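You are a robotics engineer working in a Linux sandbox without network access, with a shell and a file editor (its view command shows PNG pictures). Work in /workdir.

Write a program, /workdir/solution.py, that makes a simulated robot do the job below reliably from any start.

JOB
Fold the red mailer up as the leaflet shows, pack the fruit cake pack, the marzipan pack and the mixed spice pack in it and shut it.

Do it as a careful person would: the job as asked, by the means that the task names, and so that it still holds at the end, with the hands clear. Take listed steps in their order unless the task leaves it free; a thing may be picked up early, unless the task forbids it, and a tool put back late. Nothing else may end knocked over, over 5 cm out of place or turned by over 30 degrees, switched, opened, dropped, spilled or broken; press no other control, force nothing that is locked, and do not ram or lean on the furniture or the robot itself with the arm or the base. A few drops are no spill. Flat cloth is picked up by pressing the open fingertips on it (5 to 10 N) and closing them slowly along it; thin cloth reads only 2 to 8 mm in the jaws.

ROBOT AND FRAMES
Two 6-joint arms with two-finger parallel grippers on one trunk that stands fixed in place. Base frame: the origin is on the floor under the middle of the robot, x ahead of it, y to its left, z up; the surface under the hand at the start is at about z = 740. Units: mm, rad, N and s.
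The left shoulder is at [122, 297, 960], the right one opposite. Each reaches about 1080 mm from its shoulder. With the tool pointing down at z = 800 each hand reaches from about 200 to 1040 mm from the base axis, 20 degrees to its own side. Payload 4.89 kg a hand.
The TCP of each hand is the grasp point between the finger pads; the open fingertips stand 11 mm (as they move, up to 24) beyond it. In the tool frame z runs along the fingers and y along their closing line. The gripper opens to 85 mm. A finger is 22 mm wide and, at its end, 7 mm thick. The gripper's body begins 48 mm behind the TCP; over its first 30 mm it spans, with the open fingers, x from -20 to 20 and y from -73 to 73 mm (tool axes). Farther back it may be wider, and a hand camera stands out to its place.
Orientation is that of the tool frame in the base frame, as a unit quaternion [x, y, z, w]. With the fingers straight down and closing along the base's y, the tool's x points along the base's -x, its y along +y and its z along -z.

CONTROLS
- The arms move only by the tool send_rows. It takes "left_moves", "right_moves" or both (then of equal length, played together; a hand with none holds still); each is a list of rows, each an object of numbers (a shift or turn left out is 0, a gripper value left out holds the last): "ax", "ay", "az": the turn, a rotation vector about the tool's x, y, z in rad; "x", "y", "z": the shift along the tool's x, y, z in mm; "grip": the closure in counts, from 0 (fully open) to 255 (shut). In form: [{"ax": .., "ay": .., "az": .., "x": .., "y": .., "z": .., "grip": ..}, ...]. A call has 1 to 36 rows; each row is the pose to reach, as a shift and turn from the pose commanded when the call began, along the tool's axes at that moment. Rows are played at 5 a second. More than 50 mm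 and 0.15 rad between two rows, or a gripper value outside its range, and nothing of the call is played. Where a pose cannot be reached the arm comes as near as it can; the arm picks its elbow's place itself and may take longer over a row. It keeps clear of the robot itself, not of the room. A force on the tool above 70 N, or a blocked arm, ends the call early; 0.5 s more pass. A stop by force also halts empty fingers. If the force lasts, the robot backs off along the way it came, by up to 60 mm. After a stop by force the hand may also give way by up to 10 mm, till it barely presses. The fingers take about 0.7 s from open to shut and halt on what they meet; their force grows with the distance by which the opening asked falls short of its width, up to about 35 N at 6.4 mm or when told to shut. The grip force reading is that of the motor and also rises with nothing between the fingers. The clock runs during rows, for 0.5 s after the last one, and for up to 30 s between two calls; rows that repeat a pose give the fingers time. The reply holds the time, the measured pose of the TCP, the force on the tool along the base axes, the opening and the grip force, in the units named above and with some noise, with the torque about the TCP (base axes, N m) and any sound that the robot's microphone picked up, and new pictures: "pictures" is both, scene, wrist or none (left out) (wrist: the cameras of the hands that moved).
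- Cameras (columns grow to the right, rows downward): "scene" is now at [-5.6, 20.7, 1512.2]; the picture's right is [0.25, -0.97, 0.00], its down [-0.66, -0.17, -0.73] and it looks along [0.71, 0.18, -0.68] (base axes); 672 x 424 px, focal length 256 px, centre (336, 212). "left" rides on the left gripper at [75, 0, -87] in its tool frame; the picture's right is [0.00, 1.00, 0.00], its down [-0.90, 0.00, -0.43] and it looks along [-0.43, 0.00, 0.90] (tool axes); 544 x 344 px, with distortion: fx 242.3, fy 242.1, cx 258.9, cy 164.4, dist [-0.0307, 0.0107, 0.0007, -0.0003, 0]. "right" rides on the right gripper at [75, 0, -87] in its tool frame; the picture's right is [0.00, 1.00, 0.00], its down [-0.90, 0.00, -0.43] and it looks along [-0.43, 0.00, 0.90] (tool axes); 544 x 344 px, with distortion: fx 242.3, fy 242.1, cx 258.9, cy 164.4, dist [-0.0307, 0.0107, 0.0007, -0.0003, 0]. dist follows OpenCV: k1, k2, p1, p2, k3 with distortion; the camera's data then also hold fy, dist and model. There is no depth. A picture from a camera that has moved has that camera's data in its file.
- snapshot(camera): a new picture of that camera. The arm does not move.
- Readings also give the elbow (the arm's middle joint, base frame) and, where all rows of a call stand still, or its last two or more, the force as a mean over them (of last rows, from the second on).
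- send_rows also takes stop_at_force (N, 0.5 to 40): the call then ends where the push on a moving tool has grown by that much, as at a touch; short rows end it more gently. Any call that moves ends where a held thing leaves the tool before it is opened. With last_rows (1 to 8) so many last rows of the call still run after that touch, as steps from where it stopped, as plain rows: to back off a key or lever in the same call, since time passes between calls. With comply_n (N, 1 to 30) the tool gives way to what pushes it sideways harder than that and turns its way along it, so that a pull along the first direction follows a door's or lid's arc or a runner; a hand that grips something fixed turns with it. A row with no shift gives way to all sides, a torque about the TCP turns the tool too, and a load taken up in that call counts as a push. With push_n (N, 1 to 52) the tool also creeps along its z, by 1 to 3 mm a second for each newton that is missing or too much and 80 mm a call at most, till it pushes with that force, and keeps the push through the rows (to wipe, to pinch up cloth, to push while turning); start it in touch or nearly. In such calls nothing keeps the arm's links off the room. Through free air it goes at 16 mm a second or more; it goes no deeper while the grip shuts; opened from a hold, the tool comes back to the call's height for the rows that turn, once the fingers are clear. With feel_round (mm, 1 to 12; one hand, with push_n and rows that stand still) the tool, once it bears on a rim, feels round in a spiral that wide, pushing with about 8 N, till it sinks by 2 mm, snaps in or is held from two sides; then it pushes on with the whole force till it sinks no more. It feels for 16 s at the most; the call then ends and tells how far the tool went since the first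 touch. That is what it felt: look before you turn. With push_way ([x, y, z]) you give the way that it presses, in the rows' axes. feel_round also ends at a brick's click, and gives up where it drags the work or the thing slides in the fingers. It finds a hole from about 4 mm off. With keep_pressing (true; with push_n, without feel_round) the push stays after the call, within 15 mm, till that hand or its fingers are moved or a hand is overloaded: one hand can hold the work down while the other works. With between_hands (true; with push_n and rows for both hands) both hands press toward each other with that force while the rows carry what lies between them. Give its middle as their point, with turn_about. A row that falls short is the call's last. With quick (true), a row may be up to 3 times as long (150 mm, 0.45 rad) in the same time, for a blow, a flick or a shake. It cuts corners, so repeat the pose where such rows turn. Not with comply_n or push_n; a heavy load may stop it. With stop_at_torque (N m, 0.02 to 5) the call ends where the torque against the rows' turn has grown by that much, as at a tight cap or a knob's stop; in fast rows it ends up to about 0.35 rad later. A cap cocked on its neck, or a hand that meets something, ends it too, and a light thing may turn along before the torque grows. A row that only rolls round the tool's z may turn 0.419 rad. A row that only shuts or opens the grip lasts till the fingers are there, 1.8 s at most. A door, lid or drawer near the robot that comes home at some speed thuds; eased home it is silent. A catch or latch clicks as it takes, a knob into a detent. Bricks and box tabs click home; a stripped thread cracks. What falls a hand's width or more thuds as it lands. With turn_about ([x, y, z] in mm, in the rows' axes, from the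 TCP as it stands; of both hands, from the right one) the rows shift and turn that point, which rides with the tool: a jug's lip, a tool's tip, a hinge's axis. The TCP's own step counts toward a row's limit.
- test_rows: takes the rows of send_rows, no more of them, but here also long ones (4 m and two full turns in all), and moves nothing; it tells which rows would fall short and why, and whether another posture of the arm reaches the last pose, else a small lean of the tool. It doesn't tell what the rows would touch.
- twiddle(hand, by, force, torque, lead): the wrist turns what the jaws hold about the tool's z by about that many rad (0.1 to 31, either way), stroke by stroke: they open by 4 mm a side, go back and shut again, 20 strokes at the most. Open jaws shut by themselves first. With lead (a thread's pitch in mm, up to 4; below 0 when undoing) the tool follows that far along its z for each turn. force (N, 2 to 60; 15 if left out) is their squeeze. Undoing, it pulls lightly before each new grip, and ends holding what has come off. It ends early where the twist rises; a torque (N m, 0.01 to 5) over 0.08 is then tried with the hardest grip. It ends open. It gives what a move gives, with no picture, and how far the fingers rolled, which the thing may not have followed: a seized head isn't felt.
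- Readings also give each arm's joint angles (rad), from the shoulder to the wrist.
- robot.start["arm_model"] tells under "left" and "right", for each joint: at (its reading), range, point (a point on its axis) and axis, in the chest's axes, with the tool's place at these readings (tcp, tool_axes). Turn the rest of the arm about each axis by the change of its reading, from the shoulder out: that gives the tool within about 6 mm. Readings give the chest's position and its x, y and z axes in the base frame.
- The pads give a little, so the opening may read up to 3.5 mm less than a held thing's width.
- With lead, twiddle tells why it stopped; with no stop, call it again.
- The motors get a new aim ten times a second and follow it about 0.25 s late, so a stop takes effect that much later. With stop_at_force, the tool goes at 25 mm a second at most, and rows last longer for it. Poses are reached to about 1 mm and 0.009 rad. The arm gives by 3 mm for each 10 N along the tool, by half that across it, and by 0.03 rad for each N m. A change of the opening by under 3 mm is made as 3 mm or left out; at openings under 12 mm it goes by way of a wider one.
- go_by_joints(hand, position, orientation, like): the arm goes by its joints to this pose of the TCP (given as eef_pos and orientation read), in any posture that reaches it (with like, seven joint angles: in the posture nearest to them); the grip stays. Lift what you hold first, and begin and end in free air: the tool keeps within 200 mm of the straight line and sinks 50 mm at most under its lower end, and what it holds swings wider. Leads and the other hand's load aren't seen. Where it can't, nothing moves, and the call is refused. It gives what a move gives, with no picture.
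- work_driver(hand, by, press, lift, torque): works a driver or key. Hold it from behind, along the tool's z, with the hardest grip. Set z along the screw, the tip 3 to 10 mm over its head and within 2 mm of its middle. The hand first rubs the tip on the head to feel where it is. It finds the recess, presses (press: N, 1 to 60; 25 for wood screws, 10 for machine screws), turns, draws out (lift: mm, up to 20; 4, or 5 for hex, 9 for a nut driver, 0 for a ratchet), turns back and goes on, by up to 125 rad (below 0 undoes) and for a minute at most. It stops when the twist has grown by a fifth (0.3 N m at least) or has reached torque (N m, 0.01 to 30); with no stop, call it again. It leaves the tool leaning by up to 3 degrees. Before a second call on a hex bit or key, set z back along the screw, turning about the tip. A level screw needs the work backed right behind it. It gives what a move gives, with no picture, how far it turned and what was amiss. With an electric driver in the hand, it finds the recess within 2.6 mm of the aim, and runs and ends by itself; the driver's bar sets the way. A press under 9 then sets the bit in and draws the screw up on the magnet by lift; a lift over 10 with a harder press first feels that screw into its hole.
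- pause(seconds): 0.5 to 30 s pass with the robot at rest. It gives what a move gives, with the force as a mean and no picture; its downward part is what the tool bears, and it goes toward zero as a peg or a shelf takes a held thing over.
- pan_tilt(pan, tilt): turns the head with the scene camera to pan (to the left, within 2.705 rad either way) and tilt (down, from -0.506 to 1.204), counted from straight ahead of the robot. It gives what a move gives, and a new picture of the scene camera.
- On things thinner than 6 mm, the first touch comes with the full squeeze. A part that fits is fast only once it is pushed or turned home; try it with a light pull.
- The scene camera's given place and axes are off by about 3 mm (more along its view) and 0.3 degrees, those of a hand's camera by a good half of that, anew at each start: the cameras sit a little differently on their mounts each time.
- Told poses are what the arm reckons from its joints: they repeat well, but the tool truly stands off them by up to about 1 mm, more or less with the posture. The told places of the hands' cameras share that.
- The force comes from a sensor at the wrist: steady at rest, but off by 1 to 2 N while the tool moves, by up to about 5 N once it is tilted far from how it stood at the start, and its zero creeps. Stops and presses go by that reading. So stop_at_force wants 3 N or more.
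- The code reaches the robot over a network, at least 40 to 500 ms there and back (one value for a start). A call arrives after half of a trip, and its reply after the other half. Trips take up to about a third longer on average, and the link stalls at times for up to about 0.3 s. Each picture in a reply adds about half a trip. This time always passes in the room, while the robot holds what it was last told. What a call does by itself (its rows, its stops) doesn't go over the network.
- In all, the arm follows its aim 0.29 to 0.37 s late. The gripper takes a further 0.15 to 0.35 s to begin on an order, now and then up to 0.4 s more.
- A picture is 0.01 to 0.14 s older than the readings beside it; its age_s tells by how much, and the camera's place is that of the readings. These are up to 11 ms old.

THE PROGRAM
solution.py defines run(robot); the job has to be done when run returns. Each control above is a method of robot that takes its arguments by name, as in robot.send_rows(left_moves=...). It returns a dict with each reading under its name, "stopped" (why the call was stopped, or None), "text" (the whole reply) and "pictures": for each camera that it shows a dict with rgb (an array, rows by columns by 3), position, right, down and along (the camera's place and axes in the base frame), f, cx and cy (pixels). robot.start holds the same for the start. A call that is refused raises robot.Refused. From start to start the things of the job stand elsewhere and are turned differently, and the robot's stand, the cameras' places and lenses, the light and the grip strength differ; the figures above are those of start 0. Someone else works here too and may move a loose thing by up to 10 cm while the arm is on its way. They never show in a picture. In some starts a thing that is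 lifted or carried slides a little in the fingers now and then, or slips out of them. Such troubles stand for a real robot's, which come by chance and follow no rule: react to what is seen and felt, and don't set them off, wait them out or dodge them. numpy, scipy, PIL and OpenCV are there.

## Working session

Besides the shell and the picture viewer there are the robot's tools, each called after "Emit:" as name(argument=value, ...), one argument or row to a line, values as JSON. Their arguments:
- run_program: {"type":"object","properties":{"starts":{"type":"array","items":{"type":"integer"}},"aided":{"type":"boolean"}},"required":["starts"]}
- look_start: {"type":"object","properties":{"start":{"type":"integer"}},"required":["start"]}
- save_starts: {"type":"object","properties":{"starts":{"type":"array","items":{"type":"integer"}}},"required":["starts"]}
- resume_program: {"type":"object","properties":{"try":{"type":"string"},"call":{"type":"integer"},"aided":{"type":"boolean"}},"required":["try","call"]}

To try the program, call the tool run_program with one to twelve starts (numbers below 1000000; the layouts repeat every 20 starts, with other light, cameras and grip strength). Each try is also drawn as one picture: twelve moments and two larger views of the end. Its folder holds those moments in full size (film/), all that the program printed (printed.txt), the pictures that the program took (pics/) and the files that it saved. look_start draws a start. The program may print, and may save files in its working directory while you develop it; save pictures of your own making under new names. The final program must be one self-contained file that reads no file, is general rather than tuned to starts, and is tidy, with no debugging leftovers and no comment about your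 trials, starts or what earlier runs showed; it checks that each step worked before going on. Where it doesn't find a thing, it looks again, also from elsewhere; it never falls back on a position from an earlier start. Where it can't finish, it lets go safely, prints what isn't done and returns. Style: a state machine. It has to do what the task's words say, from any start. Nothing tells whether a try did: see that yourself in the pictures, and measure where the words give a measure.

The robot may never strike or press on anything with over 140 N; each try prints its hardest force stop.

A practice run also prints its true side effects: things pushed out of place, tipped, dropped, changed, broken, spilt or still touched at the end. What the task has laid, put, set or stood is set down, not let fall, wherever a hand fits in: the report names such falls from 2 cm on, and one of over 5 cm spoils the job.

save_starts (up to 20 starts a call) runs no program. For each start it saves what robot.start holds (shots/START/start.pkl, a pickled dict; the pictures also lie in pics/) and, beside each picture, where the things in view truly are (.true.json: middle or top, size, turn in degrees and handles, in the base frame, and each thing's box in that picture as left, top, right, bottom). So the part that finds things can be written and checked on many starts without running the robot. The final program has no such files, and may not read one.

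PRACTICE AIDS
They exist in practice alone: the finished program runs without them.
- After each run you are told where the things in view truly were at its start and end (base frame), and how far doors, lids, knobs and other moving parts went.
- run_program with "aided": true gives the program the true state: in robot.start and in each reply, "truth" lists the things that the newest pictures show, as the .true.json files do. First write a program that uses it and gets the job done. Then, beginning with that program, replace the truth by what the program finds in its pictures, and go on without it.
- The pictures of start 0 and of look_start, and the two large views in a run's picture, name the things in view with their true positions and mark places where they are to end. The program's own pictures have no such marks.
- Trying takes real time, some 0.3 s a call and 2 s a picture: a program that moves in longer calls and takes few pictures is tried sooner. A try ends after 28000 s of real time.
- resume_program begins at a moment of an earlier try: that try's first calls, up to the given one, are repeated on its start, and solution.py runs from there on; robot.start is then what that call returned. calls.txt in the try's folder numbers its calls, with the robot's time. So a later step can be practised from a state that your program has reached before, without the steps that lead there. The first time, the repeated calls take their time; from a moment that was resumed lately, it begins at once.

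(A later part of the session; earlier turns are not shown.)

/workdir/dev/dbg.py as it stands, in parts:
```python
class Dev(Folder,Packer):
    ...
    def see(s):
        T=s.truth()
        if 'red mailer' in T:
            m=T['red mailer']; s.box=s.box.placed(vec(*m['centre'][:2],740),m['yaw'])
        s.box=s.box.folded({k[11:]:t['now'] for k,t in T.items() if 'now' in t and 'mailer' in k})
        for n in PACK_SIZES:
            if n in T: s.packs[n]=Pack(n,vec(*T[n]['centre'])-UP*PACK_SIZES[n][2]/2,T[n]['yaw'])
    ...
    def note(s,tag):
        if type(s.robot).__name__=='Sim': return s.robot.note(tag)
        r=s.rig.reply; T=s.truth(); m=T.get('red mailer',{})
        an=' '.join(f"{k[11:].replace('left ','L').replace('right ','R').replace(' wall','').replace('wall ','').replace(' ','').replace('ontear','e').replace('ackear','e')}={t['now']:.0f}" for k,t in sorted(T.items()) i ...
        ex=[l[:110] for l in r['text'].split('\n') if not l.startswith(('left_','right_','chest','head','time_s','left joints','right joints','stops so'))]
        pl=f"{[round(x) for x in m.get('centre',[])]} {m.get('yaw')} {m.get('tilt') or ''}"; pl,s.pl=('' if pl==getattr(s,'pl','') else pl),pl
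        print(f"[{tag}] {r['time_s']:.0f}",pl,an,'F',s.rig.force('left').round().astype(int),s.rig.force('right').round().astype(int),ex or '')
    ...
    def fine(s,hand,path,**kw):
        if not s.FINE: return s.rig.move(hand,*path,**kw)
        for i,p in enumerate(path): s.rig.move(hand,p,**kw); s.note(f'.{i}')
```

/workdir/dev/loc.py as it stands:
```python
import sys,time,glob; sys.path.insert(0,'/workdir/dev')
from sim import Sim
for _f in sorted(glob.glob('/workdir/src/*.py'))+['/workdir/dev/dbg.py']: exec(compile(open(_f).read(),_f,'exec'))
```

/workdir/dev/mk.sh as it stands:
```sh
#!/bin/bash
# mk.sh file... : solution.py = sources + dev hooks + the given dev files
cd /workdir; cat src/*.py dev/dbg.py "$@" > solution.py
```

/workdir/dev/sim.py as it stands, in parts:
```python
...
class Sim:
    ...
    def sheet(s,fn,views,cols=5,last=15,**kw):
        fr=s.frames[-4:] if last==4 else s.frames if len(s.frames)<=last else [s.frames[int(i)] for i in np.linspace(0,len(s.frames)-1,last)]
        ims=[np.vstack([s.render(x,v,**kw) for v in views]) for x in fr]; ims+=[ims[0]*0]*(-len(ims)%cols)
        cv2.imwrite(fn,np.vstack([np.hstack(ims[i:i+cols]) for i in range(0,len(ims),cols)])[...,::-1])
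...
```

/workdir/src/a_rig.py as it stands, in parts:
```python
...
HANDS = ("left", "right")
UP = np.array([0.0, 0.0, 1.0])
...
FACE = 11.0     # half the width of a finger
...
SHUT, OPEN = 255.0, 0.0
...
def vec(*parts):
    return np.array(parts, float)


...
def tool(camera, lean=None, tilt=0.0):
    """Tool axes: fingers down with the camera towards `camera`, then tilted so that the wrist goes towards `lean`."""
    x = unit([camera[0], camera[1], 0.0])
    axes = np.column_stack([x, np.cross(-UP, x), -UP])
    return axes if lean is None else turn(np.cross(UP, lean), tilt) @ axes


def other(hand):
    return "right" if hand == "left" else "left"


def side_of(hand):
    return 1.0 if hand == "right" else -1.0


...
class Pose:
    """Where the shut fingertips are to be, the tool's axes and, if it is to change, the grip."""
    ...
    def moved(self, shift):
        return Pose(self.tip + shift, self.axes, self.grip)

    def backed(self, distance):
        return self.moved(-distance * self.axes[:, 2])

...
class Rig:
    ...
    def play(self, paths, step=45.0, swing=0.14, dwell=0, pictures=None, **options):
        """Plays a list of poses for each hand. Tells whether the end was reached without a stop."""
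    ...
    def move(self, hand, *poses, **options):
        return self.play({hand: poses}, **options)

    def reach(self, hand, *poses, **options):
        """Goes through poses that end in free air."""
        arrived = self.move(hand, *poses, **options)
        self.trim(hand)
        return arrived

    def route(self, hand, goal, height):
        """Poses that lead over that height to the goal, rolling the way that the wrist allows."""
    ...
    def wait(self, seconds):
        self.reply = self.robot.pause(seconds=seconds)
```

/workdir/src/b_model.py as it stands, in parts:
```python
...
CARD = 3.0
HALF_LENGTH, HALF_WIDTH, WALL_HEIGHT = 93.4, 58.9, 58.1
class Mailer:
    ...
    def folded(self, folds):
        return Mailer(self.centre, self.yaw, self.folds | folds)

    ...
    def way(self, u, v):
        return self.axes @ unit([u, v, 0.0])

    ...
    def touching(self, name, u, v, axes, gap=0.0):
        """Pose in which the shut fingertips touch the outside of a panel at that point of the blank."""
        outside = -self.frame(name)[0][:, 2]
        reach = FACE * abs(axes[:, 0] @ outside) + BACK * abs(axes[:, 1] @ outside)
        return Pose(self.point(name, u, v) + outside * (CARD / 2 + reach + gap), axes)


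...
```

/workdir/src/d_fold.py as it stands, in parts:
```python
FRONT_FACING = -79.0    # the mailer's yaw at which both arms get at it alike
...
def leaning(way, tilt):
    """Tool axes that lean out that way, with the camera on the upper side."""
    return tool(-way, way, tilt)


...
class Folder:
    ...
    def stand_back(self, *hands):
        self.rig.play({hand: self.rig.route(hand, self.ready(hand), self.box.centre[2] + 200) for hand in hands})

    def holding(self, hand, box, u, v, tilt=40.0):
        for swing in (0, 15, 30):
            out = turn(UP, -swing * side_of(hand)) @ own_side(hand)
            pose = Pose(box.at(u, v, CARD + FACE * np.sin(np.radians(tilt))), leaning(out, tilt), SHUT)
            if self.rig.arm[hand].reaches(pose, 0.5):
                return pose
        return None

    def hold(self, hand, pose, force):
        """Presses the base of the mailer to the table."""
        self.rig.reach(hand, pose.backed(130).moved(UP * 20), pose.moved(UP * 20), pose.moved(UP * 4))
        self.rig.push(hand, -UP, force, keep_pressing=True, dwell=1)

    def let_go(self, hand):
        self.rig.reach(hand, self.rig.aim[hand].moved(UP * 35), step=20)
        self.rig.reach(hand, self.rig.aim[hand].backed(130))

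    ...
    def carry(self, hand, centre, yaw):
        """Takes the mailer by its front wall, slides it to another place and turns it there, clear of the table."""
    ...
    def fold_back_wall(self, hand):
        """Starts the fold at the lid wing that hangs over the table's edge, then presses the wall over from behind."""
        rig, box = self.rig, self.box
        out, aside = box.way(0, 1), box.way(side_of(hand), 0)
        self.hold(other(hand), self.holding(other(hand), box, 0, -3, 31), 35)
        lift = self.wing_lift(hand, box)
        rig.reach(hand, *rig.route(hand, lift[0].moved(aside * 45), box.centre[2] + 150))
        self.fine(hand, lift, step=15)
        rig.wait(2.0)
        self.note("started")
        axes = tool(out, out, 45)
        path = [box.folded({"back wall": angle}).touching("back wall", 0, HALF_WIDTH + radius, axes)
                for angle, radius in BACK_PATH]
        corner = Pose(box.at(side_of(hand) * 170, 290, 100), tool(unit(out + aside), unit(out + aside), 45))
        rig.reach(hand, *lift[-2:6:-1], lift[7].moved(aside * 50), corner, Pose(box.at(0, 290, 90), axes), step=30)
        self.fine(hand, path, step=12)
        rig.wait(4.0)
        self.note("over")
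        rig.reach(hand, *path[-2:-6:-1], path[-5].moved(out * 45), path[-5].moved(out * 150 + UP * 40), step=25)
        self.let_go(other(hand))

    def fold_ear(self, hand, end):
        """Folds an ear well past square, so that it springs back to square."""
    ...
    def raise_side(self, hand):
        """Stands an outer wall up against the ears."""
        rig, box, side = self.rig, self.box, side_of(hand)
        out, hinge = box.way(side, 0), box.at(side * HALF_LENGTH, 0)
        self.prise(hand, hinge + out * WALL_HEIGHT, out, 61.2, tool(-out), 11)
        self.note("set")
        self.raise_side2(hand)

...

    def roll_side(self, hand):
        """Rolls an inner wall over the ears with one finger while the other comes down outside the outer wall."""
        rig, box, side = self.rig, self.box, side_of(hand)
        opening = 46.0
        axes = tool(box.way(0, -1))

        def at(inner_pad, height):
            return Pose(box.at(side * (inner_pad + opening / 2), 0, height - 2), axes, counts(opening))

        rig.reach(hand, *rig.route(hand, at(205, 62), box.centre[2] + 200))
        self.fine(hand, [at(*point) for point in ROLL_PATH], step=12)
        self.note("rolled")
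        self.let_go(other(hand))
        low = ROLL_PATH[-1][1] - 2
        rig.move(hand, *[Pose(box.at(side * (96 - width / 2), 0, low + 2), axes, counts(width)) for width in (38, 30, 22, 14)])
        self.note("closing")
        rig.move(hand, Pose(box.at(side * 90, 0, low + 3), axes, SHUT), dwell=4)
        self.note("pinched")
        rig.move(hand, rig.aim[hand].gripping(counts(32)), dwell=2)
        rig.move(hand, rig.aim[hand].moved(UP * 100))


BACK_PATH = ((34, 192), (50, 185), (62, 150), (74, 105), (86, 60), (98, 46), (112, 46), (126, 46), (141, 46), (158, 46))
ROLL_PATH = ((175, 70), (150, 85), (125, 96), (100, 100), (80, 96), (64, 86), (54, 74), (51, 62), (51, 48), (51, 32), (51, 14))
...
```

```bash
cd /workdir
python - <<'E'
import re
p='/workdir/src/d_fold.py'; s=open(p).read()
s=s.replace('''    def roll_side(self, hand):''','''    def square_walls(self, hand, lid=None):
        """Nudges the front and back walls inwards, since folding the ears lets them sag."""
        rig, box, side = self.rig, self.box, side_of(hand)
        axes = leaning(box.way(side, 0), 50)
        start = box.folds["back wall"]
        lid = box.folds["lid"] if lid is None else lid
        path = [box.folded({"back wall": wall, "lid": box.folds["lid"] + (lid - box.folds["lid"]) * more})
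                .touching(hand + " lid wing", side * 108, 190, axes)
                for wall, more in ((start - 14, 0), ((start + 95) / 2, 0), (95, 0), (95, 0.5), (95, 1))]
        rig.reach(hand, *rig.route(hand, path[0].moved(box.way(side, 0) * 60), box.centre[2] + 160))
        rig.move(hand, *path, step=20, dwell=3)
        self.note("back squared")
        rig.move(hand, path[1], path[1].moved(box.way(side, 0) * 70 + UP * 30), step=25)
        axes = tool(box.way(0, -1))
        path = [Pose(box.at(side * 60, -HALF_WIDTH - FACE - ahead, 40), axes) for ahead in (35, -4)]
        rig.reach(hand, path[0].moved(box.way(side, 0) * 90 + UP * 130), path[0].moved(UP * 110), path[0])
        rig.move(hand, path[1], step=15, dwell=1)
        self.note("front squared")
        rig.move(hand, path[0], path[0].moved(UP * 110), step=25)

    def roll_side(self, hand):''')
open(p,'w').write(s)
E
cat > dev/t5.py <<'E'
exec(open('dev/loc.py').read())
rest={'front wall':78,'back wall':70,'lid':-29,'right lid wing':27}
for h in HANDS: rest|={h+' front ear':91,h+' back ear':91,h+' outer wall':50,h+' inner wall':21}
s=Sim(9,(692,160),-79,rest=rest); j=Dev(s); j.stand_back('left','right'); j.see(); j.note('a'); s.frames=[]
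j.hold('left',j.holding('left',j.box,-25,0,35),25)
j.square_walls('right',30); j.see(); j.note('x'); j.FINE=True
j.roll_side('right'); j.note('x')
s.sheet('v1.png',[(0,1,-.3)],cols=6,last=18,scale=.55,W=260,H=220,centre=(0,0,110))
E
python dev/t5.py
```

```text
[a] t=3.7 [692.0, 160.0, 741.6] -79.0 tilt0 front=78 back=66 lid=-30 Rfrontear=91 Rbackear=91 Router=49 Rinner=21 Rlidwing=27 Lfrontear=91 Lbackear=91 Louter=49 Linner=21 |  | Fmax 0 elbow 1.26  
[back squared] t=13.3 [690.4, 162.7, 741.2] -81.1 tilt0 front=78 back=66 lid=-30 Rfrontear=91 Rbackear=91 Router=49 Rinner=21 Rlidwing=28 Lfrontear=91 Lbackear=91 Louter=48 Linner=21 | l_pad>base:11 r_back>Rlidwing:1 l_coupler>lid:5 r_pad>Rlidwing:4 l_coupler>Llidwing:2 | Fmax 34 elbow 0.46  
[front squared] t=21.2 [694.8, 163.3, 741.3] -78.0 tilt0 front=91 back=66 lid=-30 Rfrontear=91 Rbackear=91 Router=49 Rinner=21 Rlidwing=28 Lfrontear=91 Lbackear=91 Louter=48 Linner=21 | l_pad>base:11 r_pad>Rlidwing:0 r_pad>frontwall:2 | Fmax 33 elbow 0.82  
[x] t=23.1 [694.7, 163.3, 741.0] -77.8 tilt0 front=78 back=66 lid=-30 Rfrontear=91 Rbackear=91 Router=50 Rinner=21 Rlidwing=28 Lfrontear=91 Lbackear=91 Louter=48 Linner=21 | r_pad>frontwall:1 l_pad>base:12 | Fmax 28 elbow 1.28  
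[.0] t=26.9 [695.1, 163.3, 741.3] -77.5 tilt0 front=78 back=66 lid=-30 Rfrontear=91 Rbackear=91 Router=49 Rinner=21 Rlidwing=28 Lfrontear=91 Lbackear=91 Louter=48 Linner=21 | l_pad>base:7 | Fmax 26 elbow 1.06  
[.1] t=28.0 [695.2, 163.4, 741.1] -77.4 tilt0 front=78 back=67 lid=-30 Rfrontear=91 Rbackear=91 Router=57 Rinner=23 Rlidwing=28 Lfrontear=91 Lbackear=91 Louter=48 Linner=21 | l_pad>base:11 r_back>Rinnerwall:0 | Fmax 27 elbow 1.13  
[.2] t=29.1 [695.4, 163.5, 741.2] -77.5 tilt0 front=78 back=66 lid=-30 Rfrontear=91 Rbackear=91 Router=68 Rtop=3 Rinner=26 Rlidwing=28 Lfrontear=91 Lbackear=91 Louter=48 Linner=21 | l_pad>base:8 r_back>Rinnerwall:1 | Fmax 26 elbow 1.08  
[.3] t=30.2 [695.6, 163.8, 741.2] -77.5 tilt0 front=78 back=66 lid=-30 Rfrontear=91 Rbackear=91 Router=78 Rtop=6 Rinner=29 Rlidwing=28 Lfrontear=91 Lbackear=91 Louter=48 Linner=21 | r_back>Rinnerwall:1 l_pad>base:6 | Fmax 23 elbow 1.03  
[.4] t=31.1 [695.9, 164.2, 741.2] -77.6 tilt0 front=78 back=66 lid=-30 Rfrontear=91 Rbackear=91 Router=88 Rtop=7 Rinner=31 Rlidwing=28 Lfrontear=91 Lbackear=91 Louter=49 Linner=21 | r_back>Rinnerwall:2 l_pad>base:6 r_pad>Rinnerwall:1 | Fmax 25 elbow 1.00  
[.5] t=32.0 [696.2, 164.9, 741.1] -77.5 tilt0 front=78 back=67 lid=-30 Rfrontear=101 Rbackear=96 Router=93 Rtop=13 Rinner=40 Rlidwing=28 Lfrontear=91 Lbackear=91 Louter=49 Linner=21 | r_pad>Rinnerwall:3 r_back>Rinnerwall:1 l_pad>base:7 | Fmax 29 elbow 0.97  
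[.6] t=32.9 [697.2, 167.8, 741.3] -77.0 tilt0 front=78 back=67 lid=-30 Rfrontear=95 Rbackear=94 Router=91 Rtop=17 Rinner=58 Rlidwing=28 Lfrontear=91 Lbackear=91 Louter=49 Linner=21 | r_pad>Rinnerwall:4 l_pad>base:6 | Fmax 25 elbow 0.96  
[.7] t=33.8 [697.1, 171.1, 740.9] -76.5 tilt0 front=78 back=67 lid=-30 Rfrontear=91 Rbackear=91 Router=90 Rtop=16 Rinner=78 Rlidwing=28 Lfrontear=91 Lbackear=91 Louter=49 Linner=21 | r_pad>Rinnerwall:4 l_pad>base:7 | Fmax 24 elbow 0.96  
[.8] t=34.7 [697.1, 172.5, 741.2] -76.0 tilt0 front=78 back=67 lid=-30 Rfrontear=91 Rbackear=88 Router=87 Rtop=15 Rinner=103 Rlidwing=28 Lfrontear=91 Lbackear=91 Louter=50 Linner=21 | r_pad>Rinnerwall:4 l_pad>base:6 | Fmax 23 elbow 0.97  
[.9] t=35.6 [699.0, 168.4, 741.2] -75.9 tilt0 front=78 back=68 lid=-30 Rfrontear=91 Rbackear=89 Router=90 Rtop=15 Rinner=118 Rlidwing=28 Lfrontear=91 Lbackear=91 Louter=49 Linner=21 | r_pad>Rinnerwall:4 l_pad>base:5 | Fmax 20 elbow 0.98  
[.10] t=36.5 [700.4, 163.1, 741.2] -76.2 tilt0 front=78 back=68 lid=-30 Rfrontear=91 Rbackear=89 Router=89 Rtop=12 Rinner=116 Rlidwing=28 Lfrontear=91 Lbackear=91 Louter=48 Linner=21 | r_pad>Rinnerwall:3 l_pad>base:6 r_pad>Routerwall:2 | Fmax 25 elbow 0.99  
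[rolled] t=36.5 [700.4, 163.1, 741.2] -76.2 tilt0 front=78 back=68 lid=-30 Rfrontear=91 Rbackear=89 Router=89 Rtop=12 Rinner=116 Rlidwing=28 Lfrontear=91 Lbackear=91 Louter=48 Linner=21 | l_pad>base:5 r_pad>Routerwall:2 r_pad>Rinnerwall:3 | Fmax 21 elbow 9.00  
[closing] t=39.8 [700.5, 162.4, 745.4] -77.8 tilt4 front=79 back=68 lid=-30 Rfrontear=90 Rbackear=90 Router=91 Rtop=31 Rinner=139 Rlidwing=28 Lfrontear=91 Lbackear=91 Louter=49 Linner=21 | l_pad>base:5 r_pad>Routerwall:8 r_pad>Rinnerwall:6 r_link2>Rwalltop:0 | Fmax 21 elbow 1.00  
[pinched] t=41.3 [695.7, 168.1, 749.5] -77.0 tilt8 front=81 back=66 lid=-30 Rfrontear=88 Rbackear=93 Router=85 Rtop=94 Rinner=95 Rlidwing=28 Lfrontear=91 Lbackear=91 Louter=49 Linner=21 | r_pad>Routerwall:45 r_pad>Rinnerwall:5 r_pad>Rfrontear:34 | Fmax 3 elbow 1.03  {'right': 39.9000000000028}
[x] t=43.5 [696.2, 160.7, 741.6] -75.3 tilt0 front=80 back=66 lid=-30 Rfrontear=106 Rbackear=103 Router=88 Rtop=92 Rinner=92 Rlidwing=28 Lfrontear=91 Lbackear=91 Louter=49 Linner=21 | r_pad>Rfrontear:30 r_pad>Routerwall:29 r_pad>Rinnerwall:2 | Fmax 1 elbow 0.95  {'right': 39.9000000000028}
```

View /workdir/v1.png

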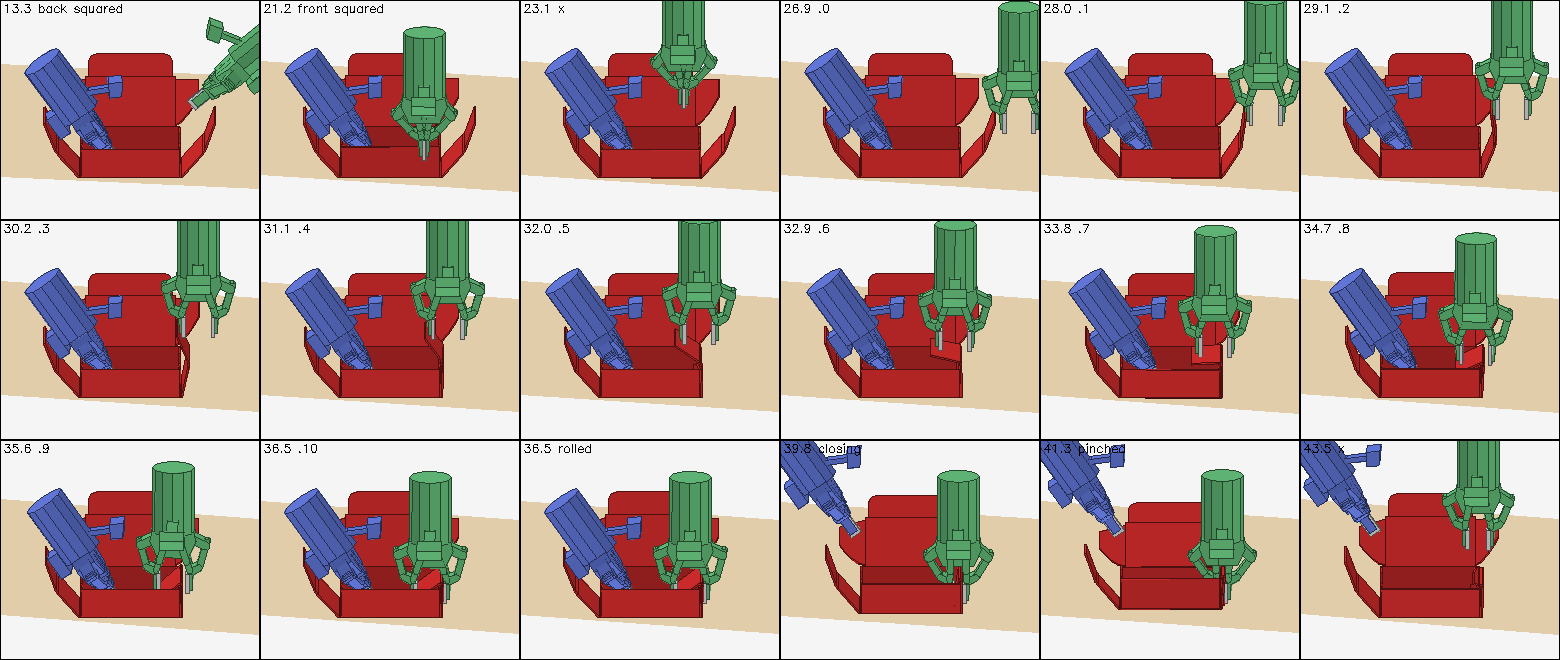

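```bash
cd /workdir; sed -i 's/side \* 108, 190, axes/side * 92, 190, axes/' src/d_fold.py; sed -i 's/j.box,-25,0,35/j.box,-22,-14,35/; s/j.FINE=True$//' dev/t5.py; python dev/t5.py | cut -c1-330
```

```text
[a] t=3.7 [692.0, 160.0, 741.6] -79.0 tilt0 front=78 back=66 lid=-30 Rfrontear=91 Rbackear=91 Router=49 Rinner=21 Rlidwing=27 Lfrontear=91 Lbackear=91 Louter=49 Linner=21 |  | Fmax 0 elbow 1.26  
[back squared] t=13.8 [686.7, 159.6, 741.2] -83.4 tilt0 front=78 back=92 lid=20 Rfrontear=91 Rbackear=91 Router=49 Rinner=21 Rlidwing=38 Lfrontear=91 Lbackear=91 Louter=49 Linner=21 | l_pad>base:12 r_heel>Rlidwing:2 r_back>Rlidwing:2 r_pad>Rlidwing:7 l_can>Llidwing:2 l_coupler>lid:6 l_cam>tuckflap:3 | Fmax 36 elbow 0.42  
[front squared] t=21.7 [695.9, 165.8, 741.1] -77.1 tilt0 front=88 back=67 lid=-7 Rfrontear=91 Rbackear=91 Router=49 Rinner=21 Rlidwing=27 Lfrontear=91 Lbackear=91 Louter=49 Linner=21 | r_pad>Rlidwing:7 l_pad>base:12 r_back>Rlidwing:1 r_heel>Rlidwing:1 r_pad>frontwall:5 l_coupler>frontwall:8 | Fmax 33 elbow 0.77  
[x] t=23.6 [695.3, 165.3, 741.2] -77.3 tilt0 front=78 back=67 lid=-7 Rfrontear=91 Rbackear=91 Router=49 Rinner=21 Rlidwing=27 Lfrontear=91 Lbackear=91 Louter=49 Linner=21 | r_pad>frontwall:1 l_pad>base:13 | Fmax 29 elbow 1.28  
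[rolled] t=32.0 [699.0, 164.9, 741.3] -77.0 tilt0 front=78 back=68 lid=-8 Rfrontear=91 Rbackear=89 Router=89 Rtop=14 Rinner=115 Rlidwing=27 Lfrontear=91 Lbackear=91 Louter=49 Linner=21 | l_pad>base:11 r_back>Rinnerwall:2 r_pad>Rinnerwall:6 r_pad>Routerwall:6 | Fmax 39 elbow 0.95  
[closing] t=35.3 [699.4, 164.0, 742.1] -77.2 tilt0 front=78 back=68 lid=-7 Rfrontear=90 Rbackear=90 Router=91 Rtop=31 Rinner=139 Rlidwing=27 Lfrontear=91 Lbackear=91 Louter=49 Linner=21 | l_pad>base:6 r_pad>Routerwall:6 r_pad>Rinnerwall:6 | Fmax 13 elbow 0.99  
[pinched] t=36.8 [696.1, 170.3, 744.6] -77.0 tilt2 front=81 back=67 lid=-8 Rfrontear=88 Rbackear=92 Router=85 Rtop=95 Rinner=96 Rlidwing=27 Lfrontear=91 Lbackear=91 Louter=49 Linner=21 | r_pad>Routerwall:42 r_pad>Rinnerwall:4 r_pad>Rfrontear:39 | Fmax 1 elbow 1.01  {'right': 35.339999999997225}
[x] t=39.0 [698.7, 163.4, 741.7] -75.4 tilt0 front=79 back=67 lid=-7 Rfrontear=106 Rbackear=103 Router=88 Rtop=92 Rinner=92 Rlidwing=27 Lfrontear=91 Lbackear=91 Louter=49 Linner=21 | r_pad>Rfrontear:31 r_pad>Routerwall:30 r_pad>Rinnerwall:2 | Fmax 1 elbow 0.93  {'right': 35.339999999997225}
```

```bash
cd /workdir; python - <<'E'
p='/workdir/src/d_fold.py'; s=open(p).read()
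s=s.replace('''        self.hold(other(hand), self.holding(other(hand), box, 0, -3, 31), 35)
        lift''','''        self.hold(other(hand), Pose(box.at(0, -3, CARD + FACE / 2), tool(-out, -out, 31), SHUT), 35)
        lift''')
s=s.replace('''        self.fine(hand, path, step=12)
        rig.wait(4.0)
        self.note("over")
        rig.reach(hand, *path[-2:-6:-1], path[-5].moved(out * 45), path[-5].moved(out * 150 + UP * 40), step=25)
        self.let_go(other(hand))
''','''        self.fine(hand, path[:-2], step=12)
        self.note("bent")
        holder = rig.aim[other(hand)]
        rig.reach(other(hand), holder.moved(UP * 8), holder.moved(UP * 8).backed(90), step=20)
        rig.reach(other(hand), holder.backed(150).moved(UP * 60 - out * 120))
        self.note("alone")
        self.fine(hand, path[-2:], step=8)
        rig.wait(4.0)
        self.note("over")
        rig.reach(hand, *path[-2:-7:-1], path[-6].moved(out * 45), path[-6].moved(out * 150 + UP * 40), step=25)
''')
s=s.replace("(126, 46), (141, 46), (158, 46))","(126, 46), (144, 46), (156, 46), (168, 46))")
open(p,'w').write(s)
E
cat > dev/t4.py <<'E'
exec(open('dev/loc.py').read())
s=Sim(9,(690,160),165,rest={'front wall':84,'left front ear':-19,'right front ear':-19}); j=Dev(s); j.stand_back('left','right')
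j.see(); j.note('moved'); s.frames=[]; j.FINE=True
j.fold_back_wall('right'); j.note('x'); j.FINE=False
s.frames=s.frames[-12:]
s.sheet('v1.png',[(1,0,-.1)],cols=6,last=18,scale=.55,W=260,H=220,centre=(0,20,130))
E
python dev/t4.py | tail -16 | cut -c1-300
```

```text
[started] t=31.5 [690.2, 162.1, 741.2] 164.5 tilt0 front=84 back=94 lid=8 Rfrontear=-19 Rlidwing=7 Lfrontear=-19 | l_pad>base:7 r_back>Rlidwing:2 | Fmax 29 elbow 9.00  
[.0] t=38.7 [690.0, 161.6, 740.9] 164.1 tilt0 front=84 back=47 Rfrontear=-19 Lfrontear=-19 | r_back>Rlidwing:2 l_pad>base:11 | Fmax 45 elbow 1.55  
[.1] t=40.2 [690.0, 161.5, 741.0] 164.0 tilt0 front=84 back=50 Rfrontear=-19 Lfrontear=-19 | l_pad>base:10 | Fmax 42 elbow 1.91  
[.2] t=41.5 [689.9, 161.4, 741.2] 163.9 tilt0 front=84 back=60 lid=2 Rfrontear=-19 Lfrontear=-19 | l_pad>base:11 r_pad>tuckflap:0 r_pad>lid:0 | Fmax 44 elbow 1.82  
[.3] t=43.0 [689.9, 161.5, 741.1] 163.9 tilt0 front=84 back=72 lid=3 Rfrontear=-19 Lfrontear=-19 | r_pad>lid:1 l_pad>base:11 | Fmax 43 elbow 1.73  
[.4] t=44.3 [690.0, 161.6, 741.2] 163.9 tilt0 front=84 back=84 Rfrontear=-19 Lfrontear=-19 | r_pad>lid:1 l_pad>base:8 | Fmax 32 elbow 1.67  
[.5] t=45.2 [690.0, 161.7, 741.1] 163.9 tilt0 front=84 back=95 Rfrontear=-19 Lfrontear=-19 | r_pad>lid:2 l_pad>base:8 r_pad>backwall:4 | Fmax 31 elbow 1.63  
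[.6] t=46.1 [690.1, 161.9, 741.2] 164.0 tilt0 front=84 back=108 Rfrontear=-19 Lfrontear=-19 | r_pad>backwall:2 l_pad>base:8 | Fmax 31 elbow 1.60  
[.7] t=47.0 [690.2, 162.2, 741.2] 164.1 tilt0 front=84 back=121 lid=-4 Rfrontear=-19 Lfrontear=-19 | r_pad>backwall:3 l_pad>base:11 l_plug>lid:1 | Fmax 42 elbow 1.56  
[.8] t=47.9 [690.3, 162.4, 741.2] 164.1 tilt0 front=84 back=133 lid=-23 Rfrontear=-19 Lfrontear=-19 | r_pad>backwall:6 l_pad>base:7 l_plug>lid:3 | Fmax 28 elbow 1.53  
[bent] t=47.9 [690.3, 162.4, 741.2] 164.1 tilt0 front=84 back=133 lid=-23 Rfrontear=-19 Lfrontear=-19 | l_pad>base:7 l_plug>lid:3 r_pad>backwall:6 | Fmax 28 elbow 9.00  
[alone] t=51.1 [690.8, 164.5, 741.5] 164.1 tilt0 front=84 back=135 lid=-4 Rfrontear=-19 Lfrontear=-19 | l_pad>base:7 l_plug>lid:4 r_pad>backwall:6 l_plug>tuckflap:2 l_palm>tuckflap:0 | Fmax 28 elbow 1.28 ['left UNREACHABLE q=[1.3 1.1 3.1]', 'left UNREACHABLE q=[1.4 1.1 3.1]', 'left UNREACHABLE q=[1.
[.0] t=51.8 [690.8, 164.6, 741.3] 164.1 tilt0 front=84 back=143 lid=-4 Rfrontear=-19 Rbackear=-4 Lfrontear=-19 Lbackear=-4 | r_pad>backwall:6 | Fmax 11 elbow 1.51  
[.1] t=52.5 [690.9, 164.7, 741.3] 164.1 tilt0 front=84 back=154 lid=-4 Rfrontear=-19 Rbackear=-11 Lfrontear=-19 Lbackear=-11 | r_pad>backwall:8 | Fmax 17 elbow 1.50  
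[over] t=56.5 [691.2, 165.5, 741.3] 163.9 tilt0 front=84 back=153 lid=-4 Rfrontear=-19 Rbackear=-11 Lfrontear=-19 Lbackear=-11 | r_pad>backwall:8 | Fmax 17 elbow 9.00  
[x] t=59.4 [698.9, 193.3, 741.6] 164.6 tilt0 front=84 back=89 lid=-5 Rfrontear=-19 Lfrontear=-19 | r_pad>backwall:8 | Fmax 17 elbow 1.51  
```

View /workdir/v1.png

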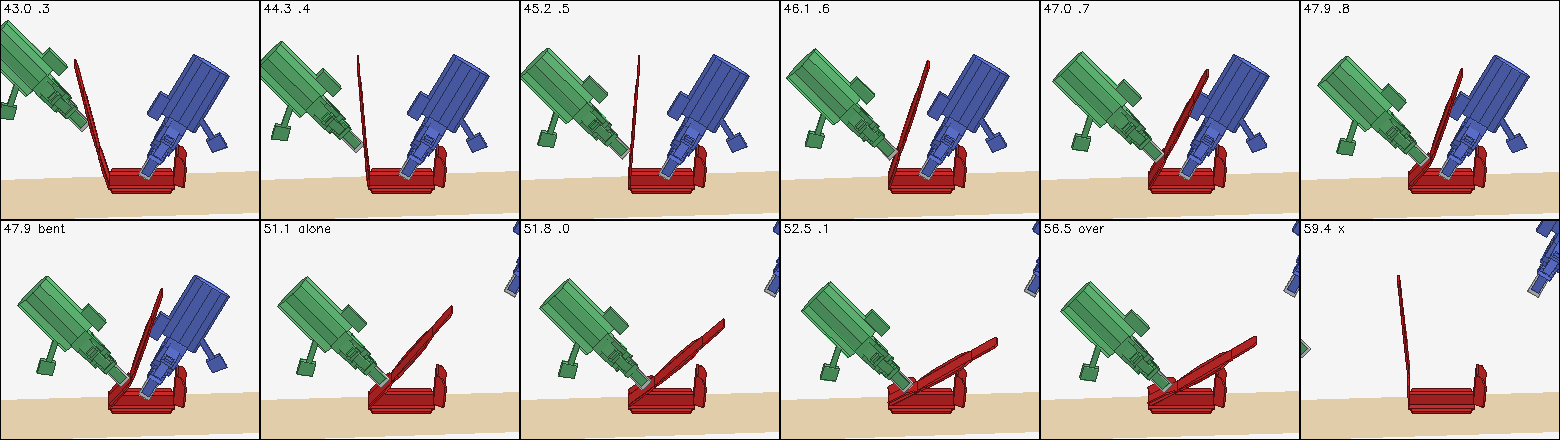

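```bash
cd /workdir; python - <<'E'
p='/workdir/src/d_fold.py'; s=open(p).read()
s=s.replace('''Pose(box.at(0, -3, CARD + FACE / 2), tool(-out, -out, 31), SHUT), 35)''','''self.holding(other(hand), box, 0, -3, 31), 35)''')
s=s.replace("(144, 46), (156, 46), (168, 46))","(146, 46), (158, 46), (170, 46))")
open(p,'w').write(s)
E
python dev/t4.py | tail -7 | cut -c1-300; grep -n " 1[01][0-9]\.[0-9] s" runs/027_start9/calls.txt
cat > dev/e18.py <<'E'
def run(robot):
    j=Dev(robot); rig=j.rig; W=vec(690,160,740)
    j.fold_back_wall('right'); j.see(); j.stand_back('right'); j.see(); j.note('back')
    if j.box.folds['back wall']<70: return
    print(j.carry('left',W,FRONT_FACING)); j.see(); j.stand_back('left','right'); j.see(); j.note('moved')
    j.hold('left',j.holding('left',j.box,-22,-12),20)
    j.fold_ear('right','back'); j.see(); j.fold_ear('right','front'); j.note('e'); j.let_go('left')
    j.hold('right',j.holding('right',j.box,22,-12,35),25); j.see()
    j.fold_ear('left','back'); j.fold_ear('left','front'); j.see(); j.note('ears')
    j.raise_side('left'); j.let_go('right');j.note('x'); j.see()
    j.hold('left',j.holding('left',j.box,-22,-12,35),25)
    j.raise_side('right'); j.note('x'); j.see()
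    j.square_walls('right'); j.see(); j.note('x'); j.FINE=True
    j.roll_side('right'); j.note('x')
    rig.play({h:[rig.aim[h]] for h in HANDS},pictures='both')
E
dev/mk.sh dev/e18.py
```

```text
[.8] t=44.7 [689.7, 162.1, 741.2] 164.6 tilt0 front=84 back=135 lid=-48 Rfrontear=-19 Lfrontear=-19 | r_pad>backwall:5 l_pad>base:14 l_cam>tuckflap:2 | Fmax 28 elbow 1.52  
[bent] t=44.7 [689.7, 162.1, 741.2] 164.6 tilt0 front=84 back=135 lid=-48 Rfrontear=-19 Lfrontear=-19 | l_pad>base:14 l_cam>tuckflap:2 r_pad>backwall:3 | Fmax 28 elbow 9.00  
[alone] t=47.9 [689.9, 163.3, 741.4] 164.6 tilt0 front=84 back=137 lid=-19 Rfrontear=-19 Lfrontear=-19 | l_pad>base:14 l_cam>tuckflap:2 r_pad>backwall:6 l_cam>lid:0 | Fmax 28 elbow 1.66  
[.0] t=48.6 [690.0, 163.5, 741.3] 164.6 tilt0 front=84 back=146 lid=-19 Rfrontear=-19 Rbackear=-5 Lfrontear=-19 Lbackear=-5 | r_pad>backwall:6 | Fmax 13 elbow 1.51  
[.1] t=49.3 [690.0, 163.6, 741.3] 164.5 tilt0 front=84 back=157 lid=-18 Rfrontear=-19 Rbackear=-13 Lfrontear=-19 Lbackear=-13 | r_pad>backwall:8 | Fmax 18 elbow 1.50  
[over] t=53.3 [690.4, 164.3, 741.3] 164.3 tilt0 front=84 back=156 lid=-18 Rfrontear=-19 Rbackear=-13 Lfrontear=-19 Lbackear=-13 | r_pad>backwall:8 | Fmax 17 elbow 9.00  
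[x] t=56.2 [696.7, 187.8, 741.6] 165.0 tilt0 front=84 back=90 lid=-20 Rfrontear=-19 Lfrontear=-19 | r_pad>backwall:8 | Fmax 17 elbow 1.51  
42:42 100.3 s send_rows
43:43 103.6 s send_rows
44:44 105.8 s send_rows
45:45 110.5 s send_rows
46:46 112.8 s send_rows
47:47 113.9 s send_rows
48:48 118.4 s send_rows
```

Emit:
resume_program(
  try="runs/027_start9",
  call=45,
  aided=true,
)

```text
start 9: the program ran to its end; ended at 349 s after 96 calls; force stops 0; side effects: gift box right side is still touched; gift box right inner is still touched; gift box left side is still touched; gift box right roll is still touched; picture: runs/029_start9/film.png
truly, at the start (base frame, mm): red mailer middle [774.0, 333.0, 741.0], turned 180.0 degrees; fruit cake pack middle [796.0, 608.0, 755.0], turned 11.0 degrees; red mailer inside top [774.0, 329.0, 743.0], turned 180.0 degrees; marzipan pack middle [631.0, 66.0, 749.0], turned 81.0 degrees; mixed spice pack middle [733.0, 4.0, 750.0], turned 159.0 degrees; red mailer right front ear middle [658.0, 420.0, 741.0], turned to -0.0 degrees (shut 90.0, open 0.0); red mailer right inner wall middle [587.0, 333.0, 741.0], turned to -0.0 degrees (shut 90.0, open 0.0); red mailer right wall top middle [619.0, 333.0, 741.0], turned to -0.0 degrees (shut 90.0, open 0.0); red mailer right lid wing middle [669.0, 157.0, 741.0], turned to 0.0 degrees (shut 90.0, open 0.0); red mailer right outer wall middle [651.0, 333.0, 741.0], turned to -0.0 degrees (shut 90.0, open 0.0); red mailer tuck flap middle [772.0, 75.0, 741.0], turned to -0.0 degrees (shut 90.0, open 0.0); red mailer lid middle [773.0, 158.0, 741.0], turned to -0.0 degrees (shut 90.0, open 0.0); red mailer right back ear middle [657.0, 246.0, 741.0],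 turned to 0.0 degrees (shut 90.0, open 0.0); red mailer front wall middle [774.0, 420.0, 741.0], turned to 0.0 degrees (shut 90.0, open 0.0)
truly, at the end (base frame, mm): red mailer middle [699.0, 147.0, 849.0], turned -77.0 degrees; fruit cake pack middle [796.0, 608.0, 755.0], turned 11.0 degrees; red mailer inside top [702.0, 148.0, 850.0], turned -77.0 degrees; marzipan pack middle [650.0, -189.0, 749.0], turned 0.0 degrees; red mailer right inner wall middle [715.0, 77.0, 892.0], turned to 114.2 degrees (shut 90.0, open 0.0); red mailer right outer wall middle [720.0, 55.0, 875.0], turned to 89.5 degrees (shut 90.0, open 0.0); red mailer left wall top middle [666.0, 286.0, 889.0], turned to 0.8 degrees (shut 90.0, open 0.0); red mailer left outer wall middle [672.0, 261.0, 869.0], turned to 34.8 degrees (shut 90.0, open 0.0); red mailer right wall top middle [720.0, 55.0, 907.0], turned to 18.0 degrees (shut 90.0, open 0.0); red mailer right front ear middle [685.0, 51.0, 875.0], turned to 91.4 degrees (shut 90.0, open 0.0); red mailer left inner wall middle [661.0, 305.0, 914.0], turned to 16.9 degrees (shut 90.0, open 0.0); red mailer left front ear middle [644.0, 224.0, 881.0], turned to 93.8 degrees (shut 90.0, open 0.0); red mailer left back ear middle [719.0, 241.0, 885.0], turned to 93.7 degrees (shut 90.0, open 0.0); red mailer front wall middle [639.0, 132.0, 877.0], turned to 85.7 degrees (shut 90.0, open 0.0); red mailer back wall middle [764.0, 162.0, 877.0], turned to 74.6 degrees (shut 90.0, open 0.0); red mailer left lid wing middle [778.0, 269.0, 958.0], turned to 0.0 degrees (shut 90.0, open 0.0)
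truly, parts that move: red mailer right front ear turns from 90 (shut) to 0 (open) degrees: -0 at the start, -44.9 to 158.8 on the way, 91.4 at the end; red mailer right inner wall turns from 90 (shut) to 0 (open) degrees: -0 at the start, -0 to 114.2 on the way, 114.2 at the end; red mailer right wall top turns from 90 (shut) to 0 (open) degrees: -0 at the start, -0 to 26.1 on the way, 18 at the end; red mailer right lid wing turns from 90 (shut) to 0 (open) degrees: 0 at the start, 0 to 53.2 on the way, 25.8 at the end; red mailer right outer wall turns from 90 (shut) to 0 (open) degrees: -0 at the start, -0.1 to 97.1 on the way, 89.5 at the end; red mailer tuck flap turns from 90 (shut) to 0 (open) degrees: -0 at the start, -1.3 to -0 on the way, -1.3 at the end; red mailer lid turns from 90 (shut) to 0 (open) degrees: -0 at the start, -47.5 to 7.4 on the way, -16.6 at the end; red mailer right back ear turns from 90 (shut) to 0 (open) degrees: 0 at the start, -5.7 to 158.1 on the way, 89.4 at the end
nt] 140 [691, 160, 741] 165.0  back=136 Lbe=-3 lid=-48 Rbe=-3 Rlidwing=27 F [-6  2 35] [ -6 -13  11] 
[alone] 145 [691, 165, 741] 166.0  back=138 Lbe=-6 lid=-20 Rbe=-6 F [-1  1  0] [-3  1 10] 
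[over] 151 [705, 218, 742] 165.0  back=80 Lbe=-0 Rbe=-0 F [0 1 0] [0 3 2] 
[back] 161  back=74 F [0 1 0] [0 2 2] 
[pinched] 170  front=90 F [0 0 0] [-1  2  1] 
[lifted] 173 [691, 160, 746] 165.0 4 back=71 front=62 F [ 0  0 -1] [0 2 2] 
[carried] 179 [690, 160, 742] -79.0  back=69 front=90 F [-1  0  0] [0 2 2] 
True
[moved] 184 [691, 160, 741] -79.0   F [ 0  2 -1] [-1  2  1] 
[right back ear over] 198  back=62 front=83 Rbe=158 F [-5  0 19] [-1  2  2] 
[right front ear over] 211  front=74 Rbe=92 Rfre=158 F [-4  1 19] [0 2 2] 
[e] 213  Rfre=92 F [-4  1 18] [-1  2  1] 
[left back ear over] 230 [691, 161, 741] -79.0  Lbe=161 F [-1  2  0] [-6  0 25] 
[left front ear over] 243 [692, 161, 741] -79.0  front=72 Lbe=94 Lfre=162 F [ 1  1 -1] [-6  0 26] 
[ears] 245  Lfre=94 F [ 0  1 -1] [-6  0 25] 
[set] 260  Linner=19 Ltop=2 F [0 0 0] [-4  0 25] 
[raised] 270  Lbe=103 Lfre=111 Linner=28 Louter=96 Ltop=8 F [0 4 1] [-4  1 24] 
[x] 275 [692, 160, 741] -79.0  Lbe=94 Lfre=94 Linner=20 Louter=51 Ltop=3 F [-1  2  0] [0 3 1] 
[set] 293 [693, 161, 741] -79.0  Louter=49 Rinner=20 F [-4  3 25] [-1  0  0] 
[raised] 304  Rbe=105 Rfre=115 Rinner=30 Router=97 Rtop=8 F [-4  3 24] [0 0 2] 
[x] 306  Rbe=92 Rfre=92 Rinner=21 Rtop=1 F [-4  4 24] [0 3 1] 
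[back squared] 312  back=92 lid=-14 Rlidwing=31 F [-5  4 25] [0 3 2] 
[front squared] 320 [696, 162, 741] -77.0  back=74 front=88 Router=51 F [ 4  5 26] [-7 -3  2] 
[x] 322  front=86 lid=-17 F [ 1  5 24] [0 0 0] 
[.0] 326   F [ 1  4 25] [0 0 0] 
[.1] 327  Router=60 F [ 0  4 25] [0 0 0] 
[.2] 329  Router=72 F [ 0  4 25] [0 0 1] 
[.3] 330  Rinner=24 Router=84 F [ 0  4 26] [0 0 0] 
[.4] 331  Rinner=31 Rlidwing=26 Router=90 Rtop=7 F [ 0  4 26] [ 0 -1  1] 
[.5] 332  Rfre=96 Rinner=45 Rtop=13 F [ 0  4 25] [ 1 -1  2] 
[.6] 333  Rfre=98 Rinner=51 Rtop=24 F [ 0  4 25] [-1 -1  3] 
[.7] 334  Rinner=67 Rtop=26 F [ 1  4 25] [0 0 3] 
[.8] 335  Rinner=90 Rtop=24 F [ 0  4 25] [0 0 3] 
[.9] 336  Rfre=93 Rinner=107 Rtop=22 F [ 0  4 26] [0 1 3] 
[.10] 338  Rbe=89 Rfre=92 Rinner=112 Rtop=19 F [ 0  4 25] [-1  3  1] 
[rolled] 338   F [ 0  4 25] [-1  3  1] 
[closing] 344 [699, 148, 747] -77.0 2  F [ 0  2 -1] [ 0 -1  0] 
[pinched] 345 [699, 148, 748] -77.0 2  F [ 0  1 -1] [0 0 0] 
[x] 348 [699, 147, 848] -77.0 2 Linner=17 Louter=35 Ltop=1 Rinner=114 F [0 1 0] [ 0  0 -1]
```

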